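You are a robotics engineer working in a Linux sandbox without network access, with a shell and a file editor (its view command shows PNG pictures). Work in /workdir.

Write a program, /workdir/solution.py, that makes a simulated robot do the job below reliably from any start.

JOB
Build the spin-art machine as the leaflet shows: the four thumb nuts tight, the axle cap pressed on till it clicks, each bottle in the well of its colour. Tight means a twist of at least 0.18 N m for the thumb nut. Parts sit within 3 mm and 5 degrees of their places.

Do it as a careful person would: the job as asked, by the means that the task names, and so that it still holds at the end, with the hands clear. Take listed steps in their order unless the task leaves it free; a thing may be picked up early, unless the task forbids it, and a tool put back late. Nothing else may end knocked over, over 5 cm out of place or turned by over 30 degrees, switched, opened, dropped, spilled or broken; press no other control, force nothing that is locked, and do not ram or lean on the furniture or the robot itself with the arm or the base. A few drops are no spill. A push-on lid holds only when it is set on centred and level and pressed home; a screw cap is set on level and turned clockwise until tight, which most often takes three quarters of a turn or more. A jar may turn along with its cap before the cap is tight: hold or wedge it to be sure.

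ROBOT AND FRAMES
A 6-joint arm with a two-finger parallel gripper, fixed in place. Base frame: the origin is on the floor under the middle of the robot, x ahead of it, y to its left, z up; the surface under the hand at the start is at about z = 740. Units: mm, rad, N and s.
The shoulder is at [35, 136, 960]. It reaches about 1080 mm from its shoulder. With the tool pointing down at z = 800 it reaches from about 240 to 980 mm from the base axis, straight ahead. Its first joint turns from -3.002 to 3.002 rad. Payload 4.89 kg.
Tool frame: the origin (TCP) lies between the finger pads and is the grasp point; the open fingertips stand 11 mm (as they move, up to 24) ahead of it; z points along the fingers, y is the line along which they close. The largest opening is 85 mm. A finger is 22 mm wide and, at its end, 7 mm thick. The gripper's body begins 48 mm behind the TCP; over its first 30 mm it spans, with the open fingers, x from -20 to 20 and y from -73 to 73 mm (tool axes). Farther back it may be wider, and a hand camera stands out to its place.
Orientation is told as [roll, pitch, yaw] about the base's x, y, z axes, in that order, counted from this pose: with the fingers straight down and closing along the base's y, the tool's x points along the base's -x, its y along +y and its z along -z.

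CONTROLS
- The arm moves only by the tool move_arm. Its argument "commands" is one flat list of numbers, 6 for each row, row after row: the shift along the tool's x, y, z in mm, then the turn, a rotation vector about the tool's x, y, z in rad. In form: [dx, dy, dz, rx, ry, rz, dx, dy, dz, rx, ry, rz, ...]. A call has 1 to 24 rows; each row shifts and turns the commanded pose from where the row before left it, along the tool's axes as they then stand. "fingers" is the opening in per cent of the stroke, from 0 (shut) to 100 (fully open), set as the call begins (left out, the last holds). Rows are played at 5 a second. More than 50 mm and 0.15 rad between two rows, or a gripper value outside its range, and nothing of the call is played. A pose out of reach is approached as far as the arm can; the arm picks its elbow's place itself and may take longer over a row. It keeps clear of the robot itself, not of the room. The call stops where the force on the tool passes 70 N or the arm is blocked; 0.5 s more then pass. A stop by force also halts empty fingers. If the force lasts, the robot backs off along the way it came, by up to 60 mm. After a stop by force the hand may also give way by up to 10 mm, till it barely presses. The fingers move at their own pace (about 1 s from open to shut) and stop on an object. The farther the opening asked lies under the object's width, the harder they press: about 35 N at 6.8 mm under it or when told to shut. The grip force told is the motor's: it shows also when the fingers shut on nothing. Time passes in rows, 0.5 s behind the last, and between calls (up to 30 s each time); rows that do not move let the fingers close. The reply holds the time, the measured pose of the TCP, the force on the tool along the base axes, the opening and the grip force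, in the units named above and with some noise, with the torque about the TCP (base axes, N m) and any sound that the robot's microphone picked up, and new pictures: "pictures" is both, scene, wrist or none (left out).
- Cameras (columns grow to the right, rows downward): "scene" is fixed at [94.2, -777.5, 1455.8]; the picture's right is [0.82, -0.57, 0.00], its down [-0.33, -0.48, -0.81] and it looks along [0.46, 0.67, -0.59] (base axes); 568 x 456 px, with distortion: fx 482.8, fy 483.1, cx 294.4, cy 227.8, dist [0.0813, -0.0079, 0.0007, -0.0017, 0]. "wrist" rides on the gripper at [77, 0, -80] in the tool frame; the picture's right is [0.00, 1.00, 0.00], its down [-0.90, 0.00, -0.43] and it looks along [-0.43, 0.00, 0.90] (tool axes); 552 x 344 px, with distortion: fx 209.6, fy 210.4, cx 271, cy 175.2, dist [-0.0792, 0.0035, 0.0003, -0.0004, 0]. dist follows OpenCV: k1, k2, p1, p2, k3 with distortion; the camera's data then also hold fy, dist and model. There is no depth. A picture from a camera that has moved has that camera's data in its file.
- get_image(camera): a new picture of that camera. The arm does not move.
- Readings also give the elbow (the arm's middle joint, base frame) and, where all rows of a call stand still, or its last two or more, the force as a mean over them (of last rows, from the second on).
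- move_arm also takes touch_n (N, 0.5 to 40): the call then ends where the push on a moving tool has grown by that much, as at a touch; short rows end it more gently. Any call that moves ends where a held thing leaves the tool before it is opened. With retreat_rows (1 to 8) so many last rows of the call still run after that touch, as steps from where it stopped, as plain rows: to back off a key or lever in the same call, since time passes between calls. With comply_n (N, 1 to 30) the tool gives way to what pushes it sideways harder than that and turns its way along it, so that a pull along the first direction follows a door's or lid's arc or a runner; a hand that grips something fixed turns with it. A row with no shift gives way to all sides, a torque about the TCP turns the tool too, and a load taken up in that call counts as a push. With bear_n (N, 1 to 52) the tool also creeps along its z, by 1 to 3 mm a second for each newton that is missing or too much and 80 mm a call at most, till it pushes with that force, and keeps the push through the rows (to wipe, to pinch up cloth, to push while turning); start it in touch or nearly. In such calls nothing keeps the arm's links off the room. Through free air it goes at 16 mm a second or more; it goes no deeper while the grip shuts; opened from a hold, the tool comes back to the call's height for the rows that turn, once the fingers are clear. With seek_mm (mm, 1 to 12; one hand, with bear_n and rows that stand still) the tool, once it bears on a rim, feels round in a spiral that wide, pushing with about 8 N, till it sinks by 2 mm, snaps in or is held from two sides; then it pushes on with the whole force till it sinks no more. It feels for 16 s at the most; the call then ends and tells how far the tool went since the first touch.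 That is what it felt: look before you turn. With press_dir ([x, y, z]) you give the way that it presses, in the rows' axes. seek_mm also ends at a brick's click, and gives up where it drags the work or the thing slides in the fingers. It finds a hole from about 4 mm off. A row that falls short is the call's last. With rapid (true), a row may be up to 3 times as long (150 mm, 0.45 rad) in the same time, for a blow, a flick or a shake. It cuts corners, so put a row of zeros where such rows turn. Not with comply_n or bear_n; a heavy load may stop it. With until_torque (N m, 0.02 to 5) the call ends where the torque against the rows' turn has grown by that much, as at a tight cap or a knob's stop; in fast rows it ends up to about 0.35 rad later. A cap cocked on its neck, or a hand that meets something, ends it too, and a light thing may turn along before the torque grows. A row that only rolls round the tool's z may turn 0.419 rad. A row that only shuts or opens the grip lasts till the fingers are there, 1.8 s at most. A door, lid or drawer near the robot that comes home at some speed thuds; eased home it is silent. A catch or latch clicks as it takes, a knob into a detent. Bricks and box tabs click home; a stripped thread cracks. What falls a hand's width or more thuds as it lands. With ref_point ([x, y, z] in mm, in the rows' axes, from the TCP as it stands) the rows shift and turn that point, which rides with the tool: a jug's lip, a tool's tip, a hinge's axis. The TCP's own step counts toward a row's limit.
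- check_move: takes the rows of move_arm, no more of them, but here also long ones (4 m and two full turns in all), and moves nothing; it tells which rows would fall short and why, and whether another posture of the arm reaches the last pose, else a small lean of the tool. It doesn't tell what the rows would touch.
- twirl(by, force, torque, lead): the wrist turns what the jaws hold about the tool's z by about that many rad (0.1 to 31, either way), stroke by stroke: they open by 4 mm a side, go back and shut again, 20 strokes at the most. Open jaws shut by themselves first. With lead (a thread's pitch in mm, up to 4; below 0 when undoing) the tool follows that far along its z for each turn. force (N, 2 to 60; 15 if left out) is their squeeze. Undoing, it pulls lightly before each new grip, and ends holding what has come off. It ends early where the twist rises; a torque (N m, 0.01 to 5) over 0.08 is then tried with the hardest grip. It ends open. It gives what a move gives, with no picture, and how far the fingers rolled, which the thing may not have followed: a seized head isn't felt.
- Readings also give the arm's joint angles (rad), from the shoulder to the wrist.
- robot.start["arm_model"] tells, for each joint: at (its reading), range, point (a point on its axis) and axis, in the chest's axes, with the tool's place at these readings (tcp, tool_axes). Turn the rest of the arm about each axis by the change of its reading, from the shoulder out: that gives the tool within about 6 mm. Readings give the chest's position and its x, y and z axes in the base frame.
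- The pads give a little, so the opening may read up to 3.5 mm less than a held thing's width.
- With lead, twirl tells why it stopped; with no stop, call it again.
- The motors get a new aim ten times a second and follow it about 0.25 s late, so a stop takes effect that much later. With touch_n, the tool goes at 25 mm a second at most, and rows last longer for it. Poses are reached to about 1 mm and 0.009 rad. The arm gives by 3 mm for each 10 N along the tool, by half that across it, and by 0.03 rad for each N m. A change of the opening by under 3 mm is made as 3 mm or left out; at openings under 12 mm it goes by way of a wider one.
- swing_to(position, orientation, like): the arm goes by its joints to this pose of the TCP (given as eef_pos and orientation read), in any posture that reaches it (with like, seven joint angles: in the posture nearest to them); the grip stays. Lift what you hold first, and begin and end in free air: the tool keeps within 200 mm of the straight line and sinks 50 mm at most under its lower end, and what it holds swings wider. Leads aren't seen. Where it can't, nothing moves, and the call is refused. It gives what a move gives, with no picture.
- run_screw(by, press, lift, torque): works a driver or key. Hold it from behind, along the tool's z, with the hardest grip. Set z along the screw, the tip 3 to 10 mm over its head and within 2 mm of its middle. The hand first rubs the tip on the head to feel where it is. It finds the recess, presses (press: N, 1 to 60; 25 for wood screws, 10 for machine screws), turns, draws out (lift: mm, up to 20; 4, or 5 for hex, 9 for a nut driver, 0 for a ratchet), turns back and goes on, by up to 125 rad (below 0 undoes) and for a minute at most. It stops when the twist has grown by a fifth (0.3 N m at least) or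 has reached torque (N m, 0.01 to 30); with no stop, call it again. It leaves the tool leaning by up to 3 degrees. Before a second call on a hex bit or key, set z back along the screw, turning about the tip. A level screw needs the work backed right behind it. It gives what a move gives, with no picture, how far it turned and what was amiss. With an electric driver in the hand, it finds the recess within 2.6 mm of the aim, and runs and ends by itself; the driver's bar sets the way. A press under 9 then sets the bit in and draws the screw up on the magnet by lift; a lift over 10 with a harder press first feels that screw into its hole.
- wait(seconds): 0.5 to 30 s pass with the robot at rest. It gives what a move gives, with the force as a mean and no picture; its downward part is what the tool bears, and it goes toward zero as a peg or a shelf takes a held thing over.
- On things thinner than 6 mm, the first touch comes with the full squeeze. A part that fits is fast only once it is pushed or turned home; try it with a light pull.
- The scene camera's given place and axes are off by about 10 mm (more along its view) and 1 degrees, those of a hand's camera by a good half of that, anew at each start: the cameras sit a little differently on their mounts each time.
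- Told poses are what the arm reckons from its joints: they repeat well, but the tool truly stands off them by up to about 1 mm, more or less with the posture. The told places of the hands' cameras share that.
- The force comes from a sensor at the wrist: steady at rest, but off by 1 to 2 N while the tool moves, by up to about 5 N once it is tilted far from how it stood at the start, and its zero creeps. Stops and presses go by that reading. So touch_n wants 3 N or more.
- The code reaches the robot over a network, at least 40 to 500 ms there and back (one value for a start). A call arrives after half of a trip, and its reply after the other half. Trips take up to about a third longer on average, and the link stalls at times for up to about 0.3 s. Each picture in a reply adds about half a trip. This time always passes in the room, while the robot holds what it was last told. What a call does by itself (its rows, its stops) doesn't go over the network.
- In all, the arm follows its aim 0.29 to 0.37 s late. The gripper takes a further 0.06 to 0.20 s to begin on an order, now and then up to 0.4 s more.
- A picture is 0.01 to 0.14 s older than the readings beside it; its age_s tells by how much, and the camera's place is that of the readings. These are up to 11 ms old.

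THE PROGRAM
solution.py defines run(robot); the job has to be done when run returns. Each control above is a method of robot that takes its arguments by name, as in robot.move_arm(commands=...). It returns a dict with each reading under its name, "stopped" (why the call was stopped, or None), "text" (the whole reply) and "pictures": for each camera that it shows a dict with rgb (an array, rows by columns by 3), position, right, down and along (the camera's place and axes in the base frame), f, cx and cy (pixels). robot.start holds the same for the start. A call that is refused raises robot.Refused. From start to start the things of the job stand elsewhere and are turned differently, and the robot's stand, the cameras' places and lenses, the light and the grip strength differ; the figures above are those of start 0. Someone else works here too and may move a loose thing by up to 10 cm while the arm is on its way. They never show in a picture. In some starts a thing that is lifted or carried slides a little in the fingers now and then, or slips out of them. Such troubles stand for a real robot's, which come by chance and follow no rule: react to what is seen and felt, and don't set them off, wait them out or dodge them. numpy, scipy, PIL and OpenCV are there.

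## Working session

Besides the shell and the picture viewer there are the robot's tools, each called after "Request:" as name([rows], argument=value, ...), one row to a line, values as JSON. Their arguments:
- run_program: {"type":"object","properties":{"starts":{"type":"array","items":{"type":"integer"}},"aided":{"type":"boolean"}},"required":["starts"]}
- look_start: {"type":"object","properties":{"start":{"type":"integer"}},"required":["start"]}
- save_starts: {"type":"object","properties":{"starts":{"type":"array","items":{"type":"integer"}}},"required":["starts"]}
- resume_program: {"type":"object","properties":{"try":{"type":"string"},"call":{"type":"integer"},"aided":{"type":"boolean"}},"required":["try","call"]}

Start 0 reads:
clock: 0.0
eef_pos: [539.7, 223.4, 1004.4]
orientation: [0.004, -0.002, -0.005]
ft_force: [0.0, 0.0, 0.0]
wrist_torque: [0.0, 0.0, 0.0]
width: 85.0
gripper_force: 0.1
joint angles: [0.178, 0.103, 0.0, 1.824, 1.929, 1.567, 0.183]
elbow: [102.1, 14.8, 1382.8]
chest position: [0.2, 0.0, 959.9]
chest axes: [[1.0, 0.0, 0.0], [0.0, 1.0, 0.0], [0.0, 0.0, 1.0]]
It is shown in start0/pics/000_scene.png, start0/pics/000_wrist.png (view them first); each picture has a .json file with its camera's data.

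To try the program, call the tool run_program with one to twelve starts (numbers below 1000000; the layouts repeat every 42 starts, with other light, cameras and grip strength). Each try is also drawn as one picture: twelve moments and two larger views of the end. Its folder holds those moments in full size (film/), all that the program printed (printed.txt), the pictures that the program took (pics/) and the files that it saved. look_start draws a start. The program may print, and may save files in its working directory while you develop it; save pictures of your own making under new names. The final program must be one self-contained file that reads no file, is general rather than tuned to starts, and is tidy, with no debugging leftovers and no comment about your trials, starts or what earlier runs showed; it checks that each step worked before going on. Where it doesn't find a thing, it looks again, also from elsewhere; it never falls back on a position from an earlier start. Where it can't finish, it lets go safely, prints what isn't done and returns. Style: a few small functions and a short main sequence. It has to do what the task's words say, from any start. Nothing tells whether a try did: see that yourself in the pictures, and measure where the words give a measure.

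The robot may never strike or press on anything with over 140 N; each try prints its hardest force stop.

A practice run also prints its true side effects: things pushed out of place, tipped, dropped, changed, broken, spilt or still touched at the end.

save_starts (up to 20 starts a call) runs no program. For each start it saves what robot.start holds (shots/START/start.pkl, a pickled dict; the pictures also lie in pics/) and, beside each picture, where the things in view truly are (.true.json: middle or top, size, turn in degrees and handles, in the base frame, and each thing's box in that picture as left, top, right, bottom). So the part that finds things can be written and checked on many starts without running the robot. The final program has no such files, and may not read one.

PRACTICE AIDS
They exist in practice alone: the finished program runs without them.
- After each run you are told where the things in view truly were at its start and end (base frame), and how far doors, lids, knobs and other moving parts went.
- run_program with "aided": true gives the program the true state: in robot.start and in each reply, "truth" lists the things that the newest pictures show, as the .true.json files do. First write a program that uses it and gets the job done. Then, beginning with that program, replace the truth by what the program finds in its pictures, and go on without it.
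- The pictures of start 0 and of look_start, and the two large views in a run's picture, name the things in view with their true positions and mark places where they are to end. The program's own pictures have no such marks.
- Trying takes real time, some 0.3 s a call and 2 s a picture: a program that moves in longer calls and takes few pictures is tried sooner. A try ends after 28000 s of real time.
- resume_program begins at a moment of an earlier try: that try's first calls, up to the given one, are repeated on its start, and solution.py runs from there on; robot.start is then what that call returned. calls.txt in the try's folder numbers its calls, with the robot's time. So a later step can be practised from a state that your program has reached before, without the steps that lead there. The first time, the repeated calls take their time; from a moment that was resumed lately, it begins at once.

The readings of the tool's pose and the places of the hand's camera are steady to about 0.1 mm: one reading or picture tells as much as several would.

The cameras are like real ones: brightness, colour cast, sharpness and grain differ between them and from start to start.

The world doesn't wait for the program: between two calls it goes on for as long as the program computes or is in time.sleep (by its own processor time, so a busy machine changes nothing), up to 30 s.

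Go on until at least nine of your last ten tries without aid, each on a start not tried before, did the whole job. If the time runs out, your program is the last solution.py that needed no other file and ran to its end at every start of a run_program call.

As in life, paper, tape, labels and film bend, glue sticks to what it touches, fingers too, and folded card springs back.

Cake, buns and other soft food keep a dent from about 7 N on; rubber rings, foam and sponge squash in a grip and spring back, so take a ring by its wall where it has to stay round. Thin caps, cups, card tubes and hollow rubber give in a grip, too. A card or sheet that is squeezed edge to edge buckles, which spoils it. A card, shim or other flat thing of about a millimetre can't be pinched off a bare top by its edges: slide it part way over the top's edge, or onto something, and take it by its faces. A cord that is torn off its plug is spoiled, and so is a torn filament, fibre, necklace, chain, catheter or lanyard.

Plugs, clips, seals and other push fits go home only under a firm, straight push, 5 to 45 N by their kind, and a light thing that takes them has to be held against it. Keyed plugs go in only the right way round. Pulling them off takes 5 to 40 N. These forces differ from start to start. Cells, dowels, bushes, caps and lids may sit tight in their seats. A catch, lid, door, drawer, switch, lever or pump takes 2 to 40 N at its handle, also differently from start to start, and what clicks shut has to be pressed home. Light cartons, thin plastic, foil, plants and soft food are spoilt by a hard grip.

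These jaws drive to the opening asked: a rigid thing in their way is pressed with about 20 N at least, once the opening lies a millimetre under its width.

```bash
cd /workdir; ls -laR . | head -50; cat start0/pics/*.json; nproc; free -g; python3 -V; python3 -c "import cv2, scipy, numpy; print(cv2.__version__, scipy.__version__, numpy.__version__)"
```

```text
.:
total 16
drwxr-xr-x  4 agent agent 4096 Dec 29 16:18 .
drwxr-xr-x 22 root  root  4096 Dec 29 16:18 ..
drwxr-xr-x  2 agent agent 4096 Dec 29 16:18 pics
drwxr-xr-x  3 agent agent 4096 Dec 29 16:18 start0

./pics:
total 8
drwxr-xr-x 2 agent agent 4096 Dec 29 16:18 .
drwxr-xr-x 4 agent agent 4096 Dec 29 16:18 ..

./start0:
total 12
drwxr-xr-x 3 agent agent 4096 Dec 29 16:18 .
drwxr-xr-x 4 agent agent 4096 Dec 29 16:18 ..
drwxr-xr-x 2 agent agent 4096 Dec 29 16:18 pics

./start0/pics:
total 664
drwxr-xr-x 2 agent agent   4096 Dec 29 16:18 .
drwxr-xr-x 3 agent agent   4096 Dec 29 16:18 ..
-rw-r--r-- 1 agent agent    275 Jan  1  1970 000_scene.json
-rw-r--r-- 1 agent agent 395032 Jan  1  1970 000_scene.png
-rw-r--r-- 1 agent agent    272 Jan  1  1970 000_wrist.json
-rw-r--r-- 1 agent agent 264442 Jan  1  1970 000_wrist.png
{"position": [94.2, -777.5, 1455.8], "right": [0.8222, -0.5691, 0.0], "down": [-0.3343, -0.4829, -0.8093], "along": [0.4606, 0.6655, -0.5873], "f": 482.8, "cx": 294.4, "cy": 227.8, "fy": 483.1, "dist": [0.0813, -0.0079, 0.0007, -0.0017, 0], "model": "radial", "age_s": 0.114}{"position": [463.4, 222.9, 1083.1], "right": [0.0064, 1.0, 0.0054], "down": [0.9019, -0.0082, 0.4318], "along": [0.4318, 0.0021, -0.9019], "f": 209.6, "cx": 271.0, "cy": 175.2, "fy": 210.4, "dist": [-0.0792, 0.0035, 0.0003, -0.0004, 0], "model": "radial", "age_s": 0.049}2
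               total        used        free      shared  buff/cache   available
Mem:               3           0           3           0           0           3
Swap:              0           0           0
Python 3.13.15
4.12.0 1.16.1 2.3.5
```

View /workdir/start0/pics/000_scene.png

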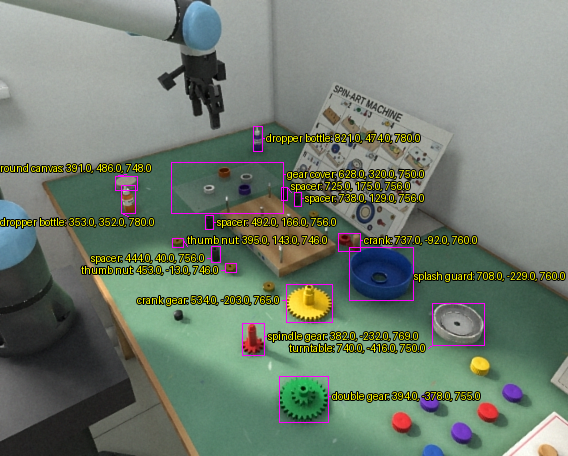

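View /workdir/start0/pics/000_wrist.png

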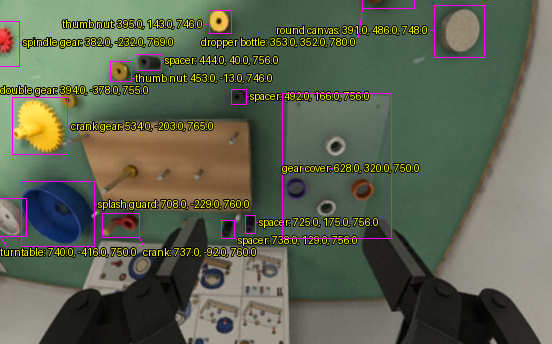

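Request:
save_starts(starts=[0,1,2,3,4,5,6,7,8,9,10,11,12,13,14,15,16,17,18,19])

```text
shots/0: start.pkl, pics/000_scene.true.json, pics/000_wrist.true.json
shots/1: start.pkl, pics/000_scene.true.json, pics/000_wrist.true.json
shots/2: start.pkl, pics/000_scene.true.json, pics/000_wrist.true.json
shots/3: start.pkl, pics/000_scene.true.json, pics/000_wrist.true.json
shots/4: start.pkl, pics/000_scene.true.json, pics/000_wrist.true.json
shots/5: start.pkl, pics/000_scene.true.json, pics/000_wrist.true.json
shots/6: start.pkl, pics/000_scene.true.json, pics/000_wrist.true.json
shots/7: start.pkl, pics/000_scene.true.json, pics/000_wrist.true.json
shots/8: start.pkl, pics/000_scene.true.json, pics/000_wrist.true.json
shots/9: start.pkl, pics/000_scene.true.json, pics/000_wrist.true.json
shots/10: start.pkl, pics/000_scene.true.json, pics/000_wrist.true.json
shots/11: start.pkl, pics/000_scene.true.json, pics/000_wrist.true.json
shots/12: start.pkl, pics/000_scene.true.json, pics/000_wrist.true.json
shots/13: start.pkl, pics/000_scene.true.json, pics/000_wrist.true.json
shots/14: start.pkl, pics/000_scene.true.json, pics/000_wrist.true.json
shots/15: start.pkl, pics/000_scene.true.json, pics/000_wrist.true.json
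shots/16: start.pkl, pics/000_scene.true.json, pics/000_wrist.true.json
shots/17: start.pkl, pics/000_scene.true.json, pics/000_wrist.true.json
shots/18: start.pkl, pics/000_scene.true.json, pics/000_wrist.true.json
shots/19: start.pkl, pics/000_scene.true.json, pics/000_wrist.true.json
```

Request:
look_start(start=1)

```text
clock: 0.0
eef_pos: [419.4, 274.0, 1076.3]
orientation: [0.002, -0.002, 0.0]
ft_force: [0.0, 0.0, 0.0]
wrist_torque: [0.0, 0.0, 0.0]
width: 85.3
gripper_force: 0.1
joint angles: [0.349, -0.131, 0.0, 1.864, 1.735, 1.571, 0.349]
elbow: [5.1, -13.0, 1381.2]
chest position: [0.0, 0.0, 959.9]
chest axes: [[1.0, 0.0004, 0.0], [-0.0004, 1.0, 0.0], [0.0, 0.0, 1.0]]
pictures: runs/002_start1/pics/000_scene.png, runs/002_start1/pics/000_wrist.png
```

```bash
cd /workdir; ls -R shots/0; cat shots/0/pics/000_scene.true.json; echo; cat shots/0/pics/000_wrist.true.json; python3 -c "
import pickle
d=pickle.load(open('shots/0/start.pkl','rb'))
for k,v in d.items():
    if k=='pictures':
        for c,p in v.items(): print(c,{a:(b if a!='rgb' else b.shape) for a,b in p.items()})
    else: print(k,v)
"
```

```text
shots/0:
pics
start.pkl

shots/0/pics:
000_scene.json
000_scene.png
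000_scene.true.json
000_wrist.json
000_wrist.png
000_wrist.true.json
{"time_s": 0.0, "things": [{"name": "spindle gear", "centre": [382.0, -232.0, 769.0], "size": [40.0, 40.0, 58.0], "yaw": -68.0, "tilt": 0, "foot_top_z": [740.0, 797.0], "box": [242, 323, 264, 355]}, {"name": "double gear", "centre": [394.0, -378.0, 755.0], "size": [83.0, 83.0, 30.0], "yaw": -108.0, "tilt": 0, "foot_top_z": [740.0, 770.0], "box": [279, 376, 328, 422]}, {"name": "crank gear", "centre": [534.0, -203.0, 765.0], "size": [95.0, 95.0, 51.0], "yaw": -80.0, "tilt": 0, "foot_top_z": [740.0, 791.0], "box": [286, 284, 332, 322]}, {"name": "spacer", "centre": [492.0, 166.0, 756.0], "size": [18.0, 18.0, 32.0], "yaw": -46.0, "tilt": 0, "foot_top_z": [740.0, 772.0], "box": [205, 215, 213, 229]}, {"name": "spacer", "centre": [725.0, 175.0, 756.0], "size": [18.0, 18.0, 32.0], "yaw": -25.0, "tilt": 0, "foot_top_z": [740.0, 772.0], "box": [281, 187, 287, 200]}, {"name": "spacer", "centre": [444.0, 40.0, 756.0], "size": [18.0, 18.0, 32.0], "yaw": -56.0, "tilt": 0, "foot_top_z": [740.0, 772.0], "box": [211, 246, 220, 262]}, {"name": "spacer", "centre": [738.0, 129.0, 756.0], "size": [18.0, 18.0, 32.0], "yaw": 51.0, "tilt": 0, "foot_top_z": [740.0, 772.0], "box": [294, 192, 301, 206]}, {"name": "gear cover", "centre": [628.0, 320.0, 750.0], "size": [280.0, 160.0, 20.0], "yaw": 0.0, "tilt": 0, "foot_top_z": [740.0, 760.0], "box": [171, 162, 283, 213]}, {"name": "splash guard", "centre": [708.0, -229.0, 760.0], "size": [136.0, 136.0, 40.0], "yaw": -91.0, "tilt": 0, "foot_top_z": [740.0, 780.0], "box": [349, 247, 413, 300]}, {"name": "turntable", "centre": [740.0, -416.0, 750.0], "size": [92.0, 92.0, 20.0], "yaw": -172.0, "tilt": 0, "foot_top_z": [740.0, 760.0], "box": [432, 303, 484, 345]}, {"name": "round canvas",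 "centre": [391.0, 486.0, 748.0], "size": [56.0, 56.0, 16.0], "yaw": 91.0, "tilt": 0, "foot_top_z": [740.0, 756.0], "box": [115, 176, 137, 190]}, {"name": "crank", "centre": [737.0, -92.0, 760.0], "size": [59.0, 30.0, 40.0], "yaw": -84.0, "tilt": 0, "foot_top_z": [740.0, 780.0], "box": [338, 233, 360, 251]}, {"name": "dropper bottle", "centre": [821.0, 474.0, 780.0], "size": [27.0, 27.0, 80.0], "yaw": -117.0, "tilt": 0, "foot_top_z": [740.0, 820.0], "box": [253, 126, 262, 151]}, {"name": "dropper bottle", "centre": [353.0, 352.0, 780.0], "size": [27.0, 27.0, 80.0], "yaw": 142.0, "tilt": 0, "foot_top_z": [740.0, 820.0], "box": [121, 185, 135, 213]}, {"name": "thumb nut", "centre": [395.0, 143.0, 746.0], "size": [26.0, 26.0, 13.0], "yaw": -64.0, "tilt": 0, "foot_top_z": [740.0, 753.0], "box": [172, 238, 183, 247]}, {"name": "thumb nut", "centre": [453.0, -13.0, 746.0], "size": [26.0, 26.0, 13.0], "yaw": -129.0, "tilt": 0, "foot_top_z": [740.0, 753.0], "box": [225, 263, 236, 272]}]}
{"time_s": 0.0, "things": [{"name": "spindle gear", "centre": [382.0, -232.0, 769.0], "size": [40.0, 40.0, 58.0], "yaw": -68.0, "tilt": 0, "foot_top_z": [740.0, 797.0], "box": [-31, 21, 19, 66]}, {"name": "double gear", "centre": [394.0, -378.0, 755.0], "size": [83.0, 83.0, 30.0], "yaw": -108.0, "tilt": 0, "foot_top_z": [740.0, 770.0], "box": [-36, 45, -20, 85]}, {"name": "crank gear", "centre": [534.0, -203.0, 765.0], "size": [95.0, 95.0, 51.0], "yaw": -80.0, "tilt": 0, "foot_top_z": [740.0, 791.0], "box": [12, 97, 67, 154]}, {"name": "spacer", "centre": [492.0, 166.0, 756.0], "size": [18.0, 18.0, 32.0], "yaw": -46.0, "tilt": 0, "foot_top_z": [740.0, 772.0], "box": [231, 89, 246, 104]}, {"name": "spacer", "centre": [725.0, 175.0, 756.0], "size": [18.0, 18.0, 32.0], "yaw": -25.0, "tilt": 0, "foot_top_z":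 [740.0, 772.0], "box": [245, 215, 255, 233]}, {"name": "spacer", "centre": [444.0, 40.0, 756.0], "size": [18.0, 18.0, 32.0], "yaw": -56.0, "tilt": 0, "foot_top_z": [740.0, 772.0], "box": [137, 54, 161, 70]}, {"name": "spacer", "centre": [738.0, 129.0, 756.0], "size": [18.0, 18.0, 32.0], "yaw": 51.0, "tilt": 0, "foot_top_z": [740.0, 772.0], "box": [221, 220, 234, 238]}, {"name": "gear cover", "centre": [628.0, 320.0, 750.0], "size": [280.0, 160.0, 20.0], "yaw": 0.0, "tilt": 0, "foot_top_z": [740.0, 760.0], "box": [282, 93, 391, 238]}, {"name": "splash guard", "centre": [708.0, -229.0, 760.0], "size": [136.0, 136.0, 40.0], "yaw": -91.0, "tilt": 0, "foot_top_z": [740.0, 780.0], "box": [21, 181, 94, 246]}, {"name": "turntable", "centre": [740.0, -416.0, 750.0], "size": [92.0, 92.0, 20.0], "yaw": -172.0, "tilt": 0, "foot_top_z": [740.0, 760.0], "box": [-13, 198, 26, 236]}, {"name": "round canvas", "centre": [391.0, 486.0, 748.0], "size": [56.0, 56.0, 16.0], "yaw": 91.0, "tilt": 0, "foot_top_z": [740.0, 756.0], "box": [434, 5, 484, 57]}, {"name": "crank", "centre": [737.0, -92.0, 760.0], "size": [59.0, 30.0, 40.0], "yaw": -84.0, "tilt": 0, "foot_top_z": [740.0, 780.0], "box": [102, 213, 139, 237]}, {"name": "dropper bottle", "centre": [821.0, 474.0, 780.0], "size": [27.0, 27.0, 80.0], "yaw": -117.0, "tilt": 0, "foot_top_z": [740.0, 820.0]}, {"name": "dropper bottle", "centre": [353.0, 352.0, 780.0], "size": [27.0, 27.0, 80.0], "yaw": 142.0, "tilt": 0, "foot_top_z": [740.0, 820.0], "box": [362, -39, 414, 8]}, {"name": "thumb nut", "centre": [395.0, 143.0, 746.0], "size": [26.0, 26.0, 13.0], "yaw": -64.0, "tilt": 0, "foot_top_z": [740.0, 753.0], "box": [209, 10, 231, 33]}, {"name": "thumb nut", "centre": [453.0, -13.0, 746.0], "size": [26.0, 26.0, 13.0], "yaw": -129.0, "tilt":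 0, "foot_top_z": [740.0, 753.0], "box": [110, 61, 131, 81]}]}stopped None
text clock: 0.0
eef_pos: [539.7, 223.4, 1004.4]
orientation: [0.004, -0.002, -0.005]
ft_force: [0.0, 0.0, 0.0]
wrist_torque: [0.0, 0.0, 0.0]
width: 85.0
gripper_force: 0.1
joint angles: [0.178, 0.103, 0.0, 1.824, 1.929, 1.567, 0.183]
elbow: [102.1, 14.8, 1382.8]
chest position: [0.2, 0.0, 959.9]
chest axes: [[1.0, 0.0, 0.0], [0.0, 1.0, 0.0], [0.0, 0.0, 1.0]]
clock 0.0
eef_pos [539.7, 223.4, 1004.4]
orientation [0.004, -0.002, -0.005]
ft_force [0.0, 0.0, 0.0]
wrist_torque [0.0, 0.0, 0.0]
width 85.0
gripper_force 0.1
joint angles [0.178, 0.103, 0.0, 1.824, 1.929, 1.567, 0.183]
elbow [102.1, 14.8, 1382.8]
chest position [0.2, 0.0, 959.9]
chest axes [[1.0, 0.0, 0.0], [0.0, 1.0, 0.0], [0.0, 0.0, 1.0]]
scene {'position': array([  94.2, -777.5, 1455.8]), 'right': array([ 0.8222, -0.5691,  0.    ]), 'down': array([-0.3343, -0.4829, -0.8093]), 'along': array([ 0.4606,  0.6655, -0.5873]), 'f': 482.8, 'cx': 294.4, 'cy': 227.8, 'fy': 483.1, 'dist': array([ 0.0813, -0.0079,  0.0007, -0.0017,  0.    ]), 'model': 'radial', 'age_s': 0.114, 'rgb': (456, 568, 3)}
wrist {'position': array([ 463.4,  222.9, 1083.1]), 'right': array([0.0064, 1.    , 0.0054]), 'down': array([ 0.9019, -0.0082,  0.4318]), 'along': array([ 0.4318,  0.0021, -0.9019]), 'f': 209.6, 'cx': 271.0, 'cy': 175.2, 'fy': 210.4, 'dist': array([-0.0792,  0.0035,  0.0003, -0.0004,  0.    ]), 'model': 'radial', 'age_s': 0.049, 'rgb': (344, 552, 3)}
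arm_model {'at': [0.17785, 0.10315, 0.0, 1.82335, 1.92876, 1.56696, 0.18378], 'range': [[-2.96706, 2.96706], [-1.65806, 1.95477], [0.0, 0.0], [0.03491, 2.86234], [-1.15192, 4.76475], [-2.96706, 2.96706], [-3.05433, 3.05433]], 'point': [[60.0, 0.0, 0.0], [35.6, 135.8, 0.0], [35.6, 135.8, 0.0], [101.9, 14.6, 422.7], [463.5, 79.7, 286.2], [441.0, 204.7, 286.2], [539.6, 222.8, 186.4]], 'axis': [[0.0, 0.0, 1.0], [-0.177, 0.9842, 0.0], [0.0, 0.0, 0.0], [-0.177, 0.9842, 0.0], [0.177, -0.9842, 0.0], [-0.9842, -0.177, -0.0023], [0.0015, 0.0042, -1.0]], 'slides': [False, False, False, False, False, False, False], 'tcp': [539.8, 223.4, 44.4], 'tool_axes': [[-1.0, 0.0059, -0.0015], [0.0059, 1.0, 0.0042], [0.0015, 0.0042, -1.0]]}
```

View /workdir/runs/002_start1/pics/000_scene.png

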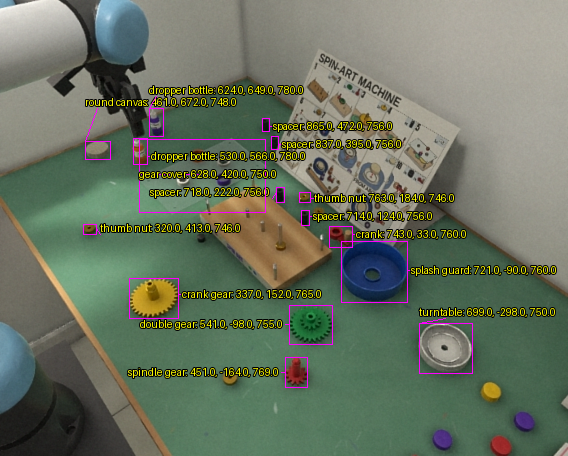

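View /workdir/runs/002_start1/pics/000_wrist.png

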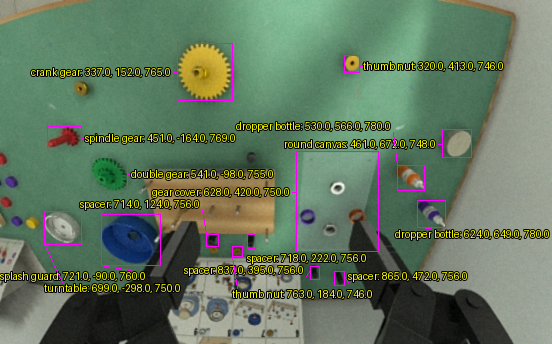

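```bash
cd /workdir; mkdir -p v; cat > tools.py <<'EOF'
import cv2, numpy as np, pickle, json, glob, os
def up(path, out, s=3, box=None):
    im=cv2.imread(path)
    if box: im=im[box[1]:box[3], box[0]:box[2]]
    cv2.imwrite(out, cv2.resize(im,None,fx=s,fy=s,interpolation=cv2.INTER_CUBIC))
def sheet(paths,out,cols=3,s=1,box=None,labels=None):
    ims=[]
    for i,p in enumerate(paths):
        im=cv2.imread(p) if isinstance(p,str) else p
        if box: im=im[box[1]:box[3], box[0]:box[2]]
        im=cv2.resize(im,None,fx=s,fy=s,interpolation=cv2.INTER_CUBIC)
        t=labels[i] if labels else (p[-30:] if isinstance(p,str) else str(i))
        cv2.putText(im,t,(3,14),0,0.45,(0,0,0),3);cv2.putText(im,t,(3,14),0,0.45,(255,255,255),1)
        ims.append(im)
    h=max(i.shape[0] for i in ims);w=max(i.shape[1] for i in ims)
    rows=(len(ims)+cols-1)//cols
    o=np.zeros((rows*h,cols*w,3),np.uint8)
    for i,im in enumerate(ims):
        o[i//cols*h:i//cols*h+im.shape[0], i%cols*w:i%cols*w+im.shape[1]]=im
    cv2.imwrite(out,o)
EOF
python3 -c "
from tools import *
up('shots/0/pics/000_scene.png','v/a.png',3)
sheet([f'shots/{i}/pics/000_scene.png' for i in range(2,11)],'v/b.png',3)
sheet([f'shots/{i}/pics/000_wrist.png' for i in range(2,14)],'v/c.png',3)
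"
```

```text
(no output)
```

View /workdir/v/a.png

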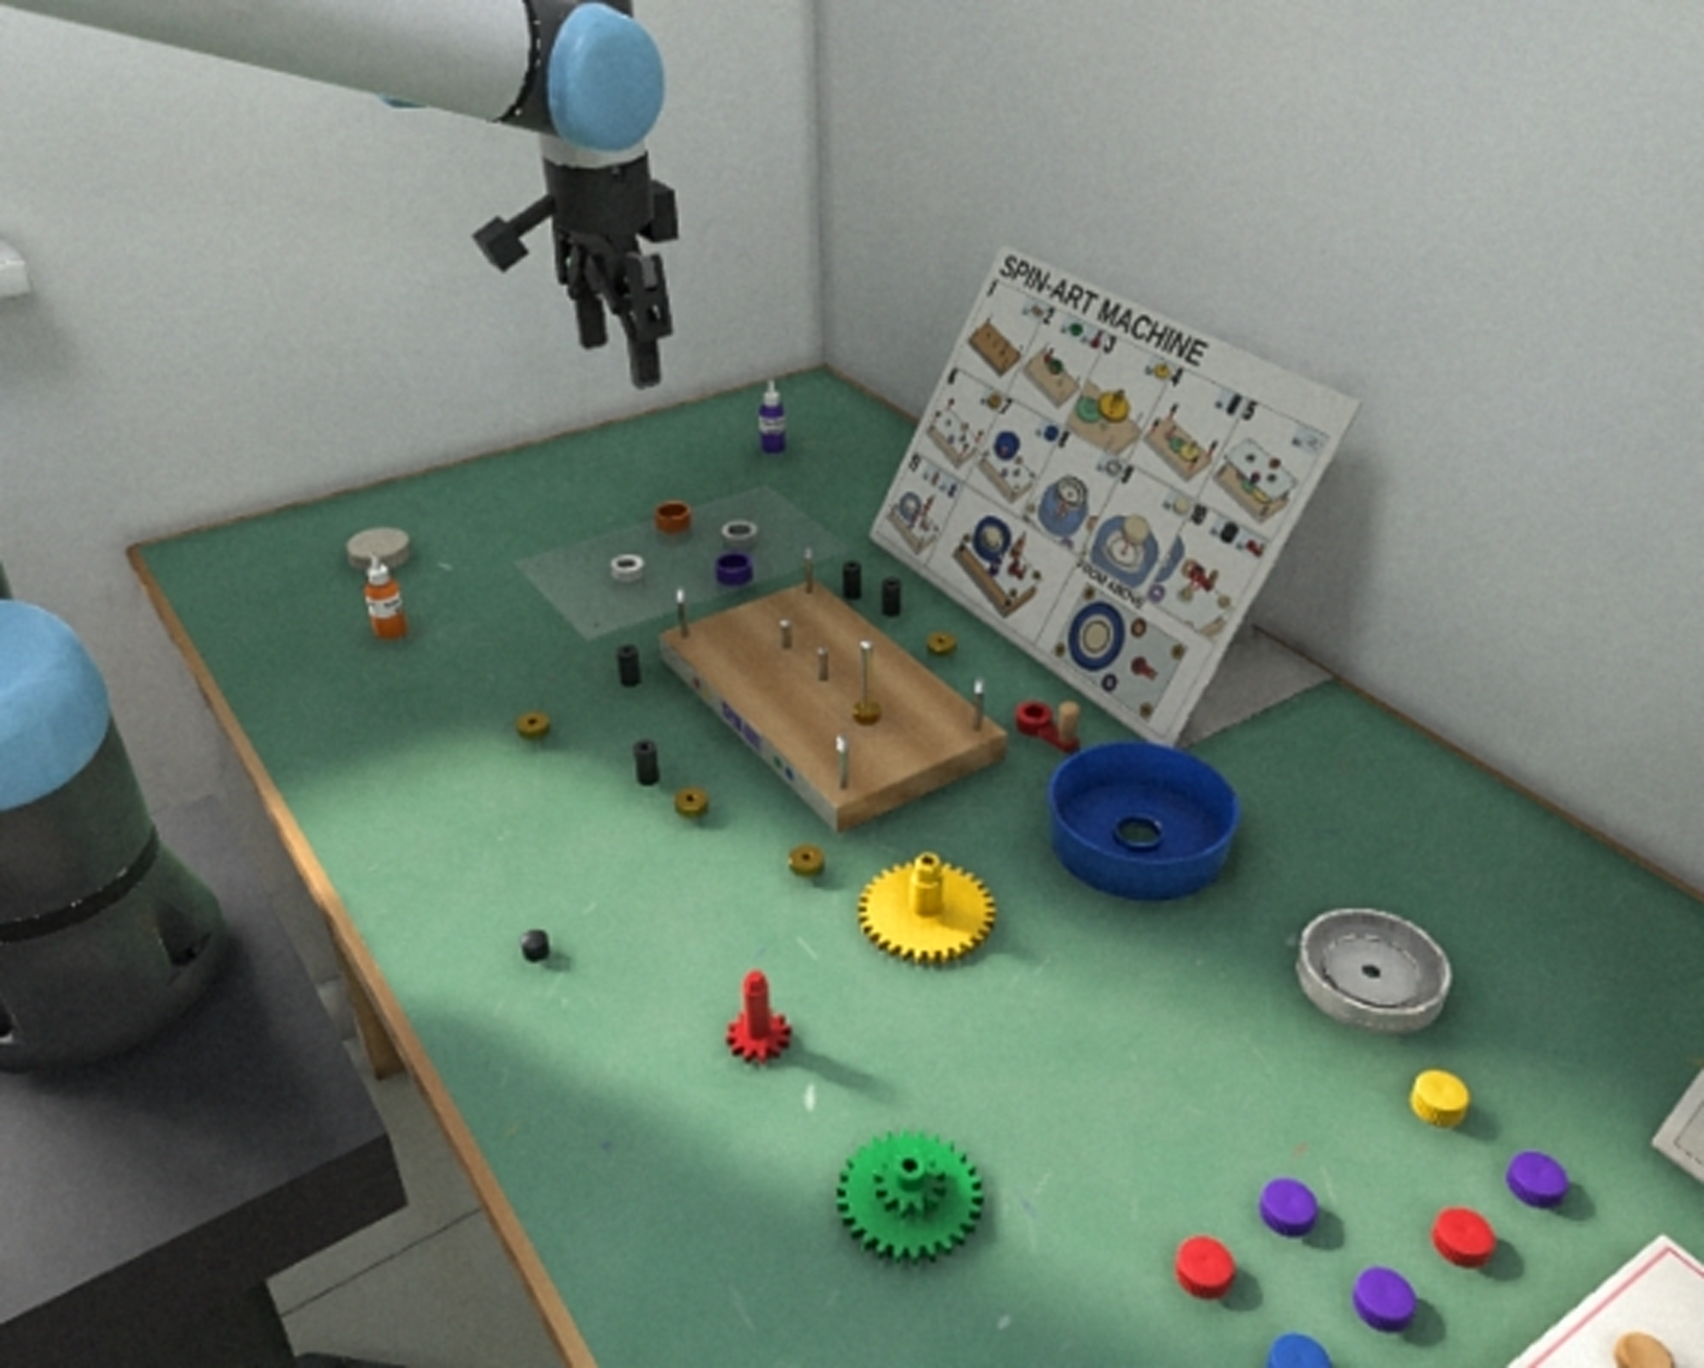

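View /workdir/v/b.png

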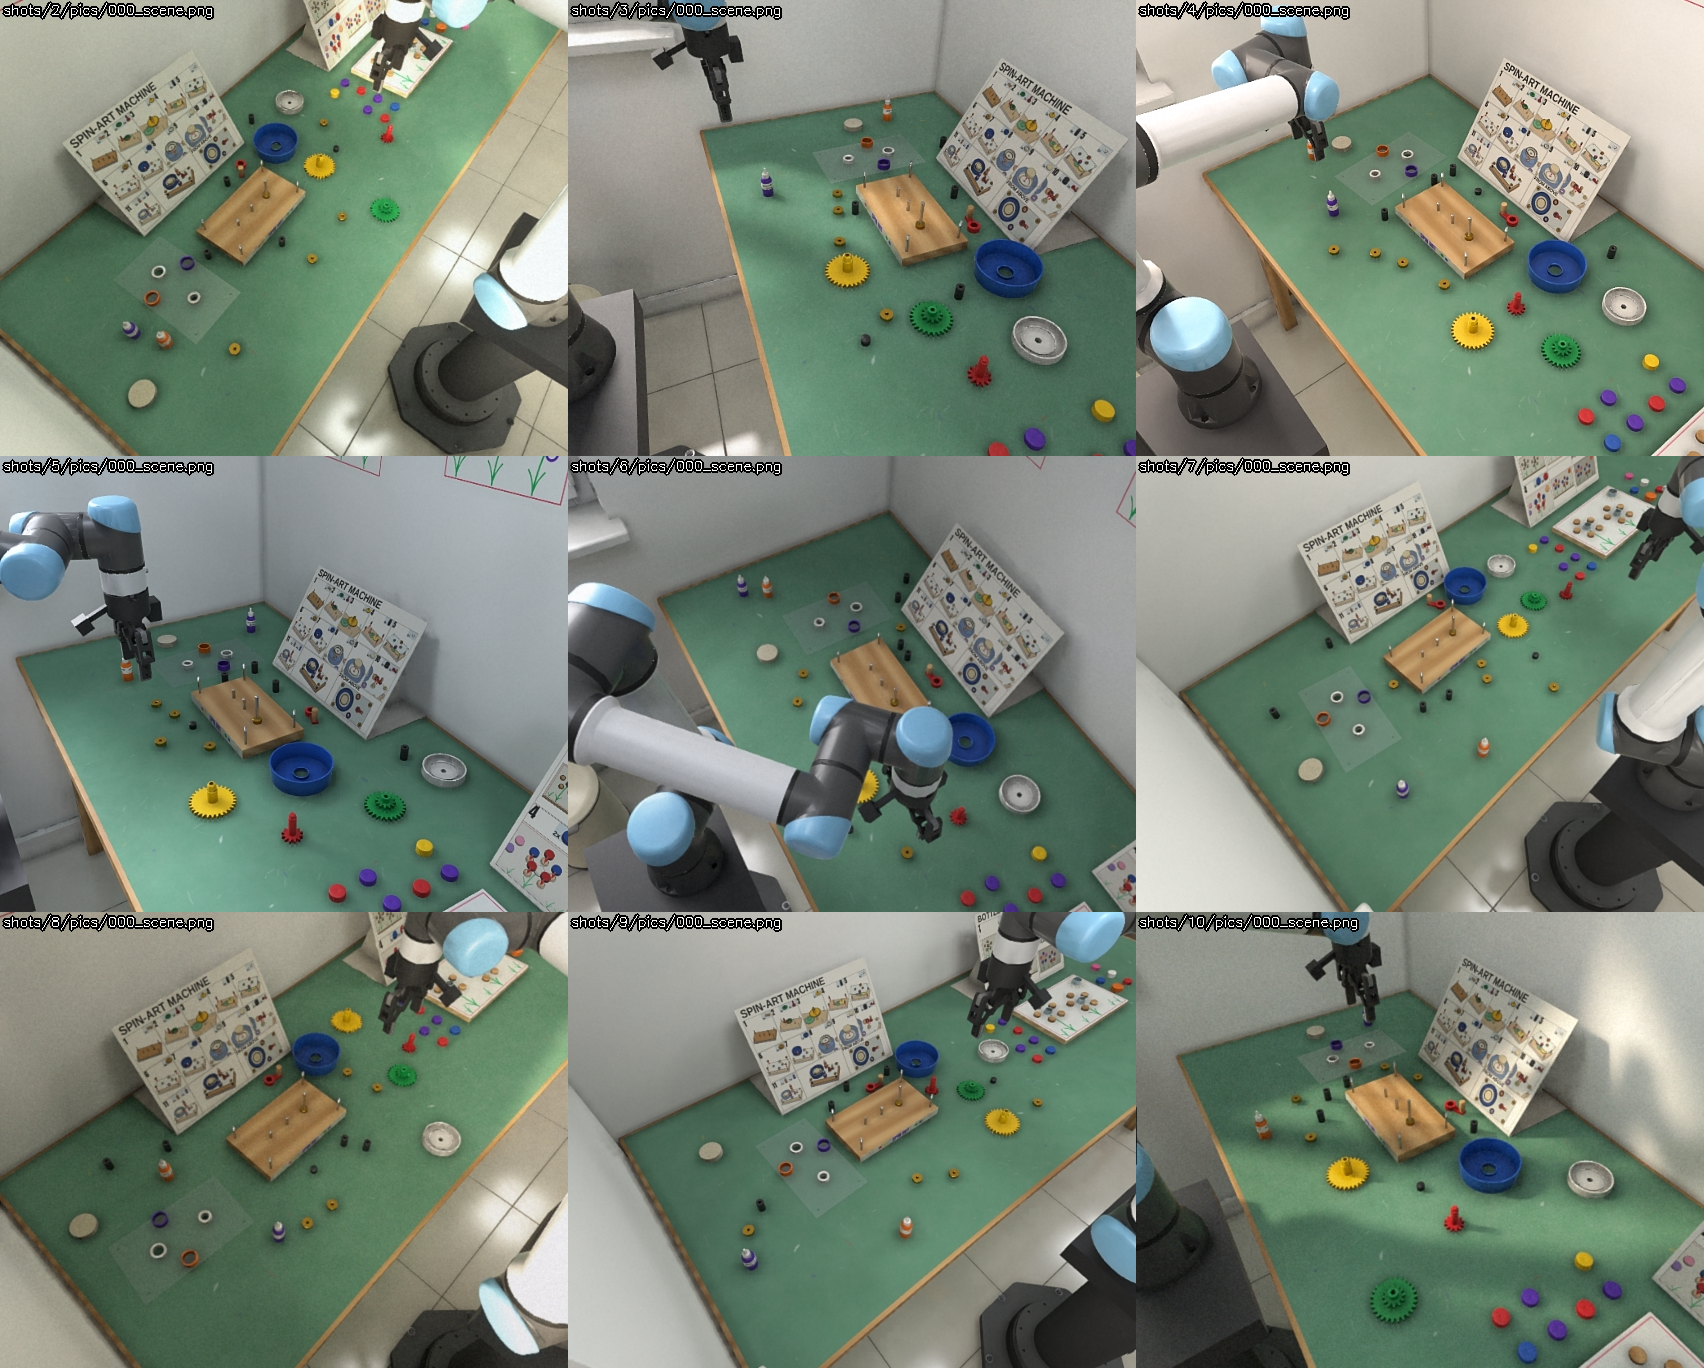

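View /workdir/v/c.png

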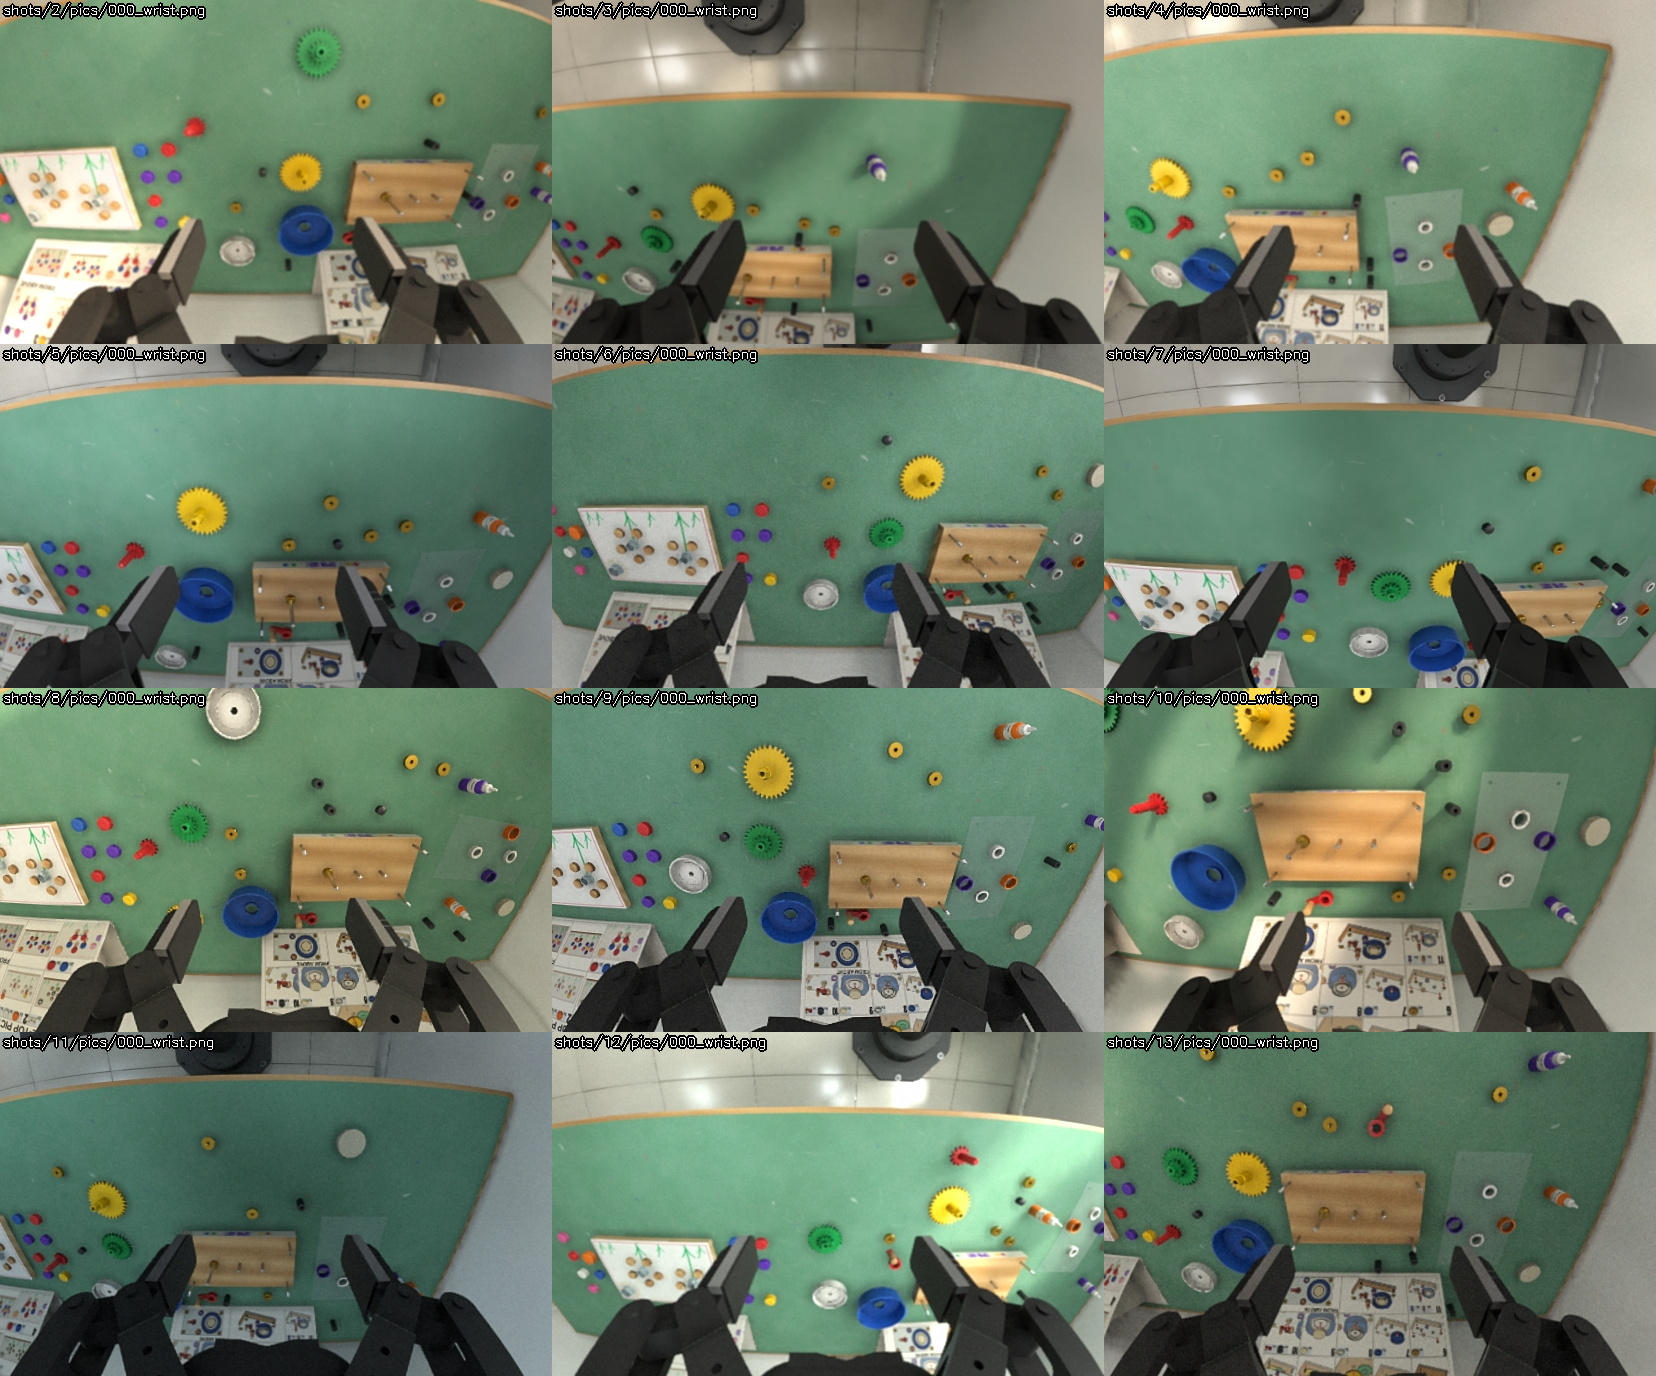

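Request:
save_starts(starts=[20,21,22,23,24,25,26,27,28,29,30,31,32,33,34,35,36,37,38,39])

```text
shots/20: start.pkl, pics/000_scene.true.json, pics/000_wrist.true.json
shots/21: start.pkl, pics/000_scene.true.json, pics/000_wrist.true.json
shots/22: start.pkl, pics/000_scene.true.json, pics/000_wrist.true.json
shots/23: start.pkl, pics/000_scene.true.json, pics/000_wrist.true.json
shots/24: start.pkl, pics/000_scene.true.json, pics/000_wrist.true.json
shots/25: start.pkl, pics/000_scene.true.json, pics/000_wrist.true.json
shots/26: start.pkl, pics/000_scene.true.json, pics/000_wrist.true.json
shots/27: start.pkl, pics/000_scene.true.json, pics/000_wrist.true.json
shots/28: start.pkl, pics/000_scene.true.json, pics/000_wrist.true.json
shots/29: start.pkl, pics/000_scene.true.json, pics/000_wrist.true.json
shots/30: start.pkl, pics/000_scene.true.json, pics/000_wrist.true.json
shots/31: start.pkl, pics/000_scene.true.json, pics/000_wrist.true.json
shots/32: start.pkl, pics/000_scene.true.json, pics/000_wrist.true.json
shots/33: start.pkl, pics/000_scene.true.json, pics/000_wrist.true.json
shots/34: start.pkl, pics/000_scene.true.json, pics/000_wrist.true.json
shots/35: start.pkl, pics/000_scene.true.json, pics/000_wrist.true.json
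shots/36: start.pkl, pics/000_scene.true.json, pics/000_wrist.true.json
shots/37: start.pkl, pics/000_scene.true.json, pics/000_wrist.true.json
shots/38: start.pkl, pics/000_scene.true.json, pics/000_wrist.true.json
shots/39: start.pkl, pics/000_scene.true.json, pics/000_wrist.true.json
```

Request:
save_starts(starts=[40,41,42,43])

```text
shots/40: start.pkl, pics/000_scene.true.json, pics/000_wrist.true.json
shots/41: start.pkl, pics/000_scene.true.json, pics/000_wrist.true.json
shots/42: start.pkl, pics/000_scene.true.json, pics/000_wrist.true.json
shots/43: start.pkl, pics/000_scene.true.json, pics/000_wrist.true.json
```

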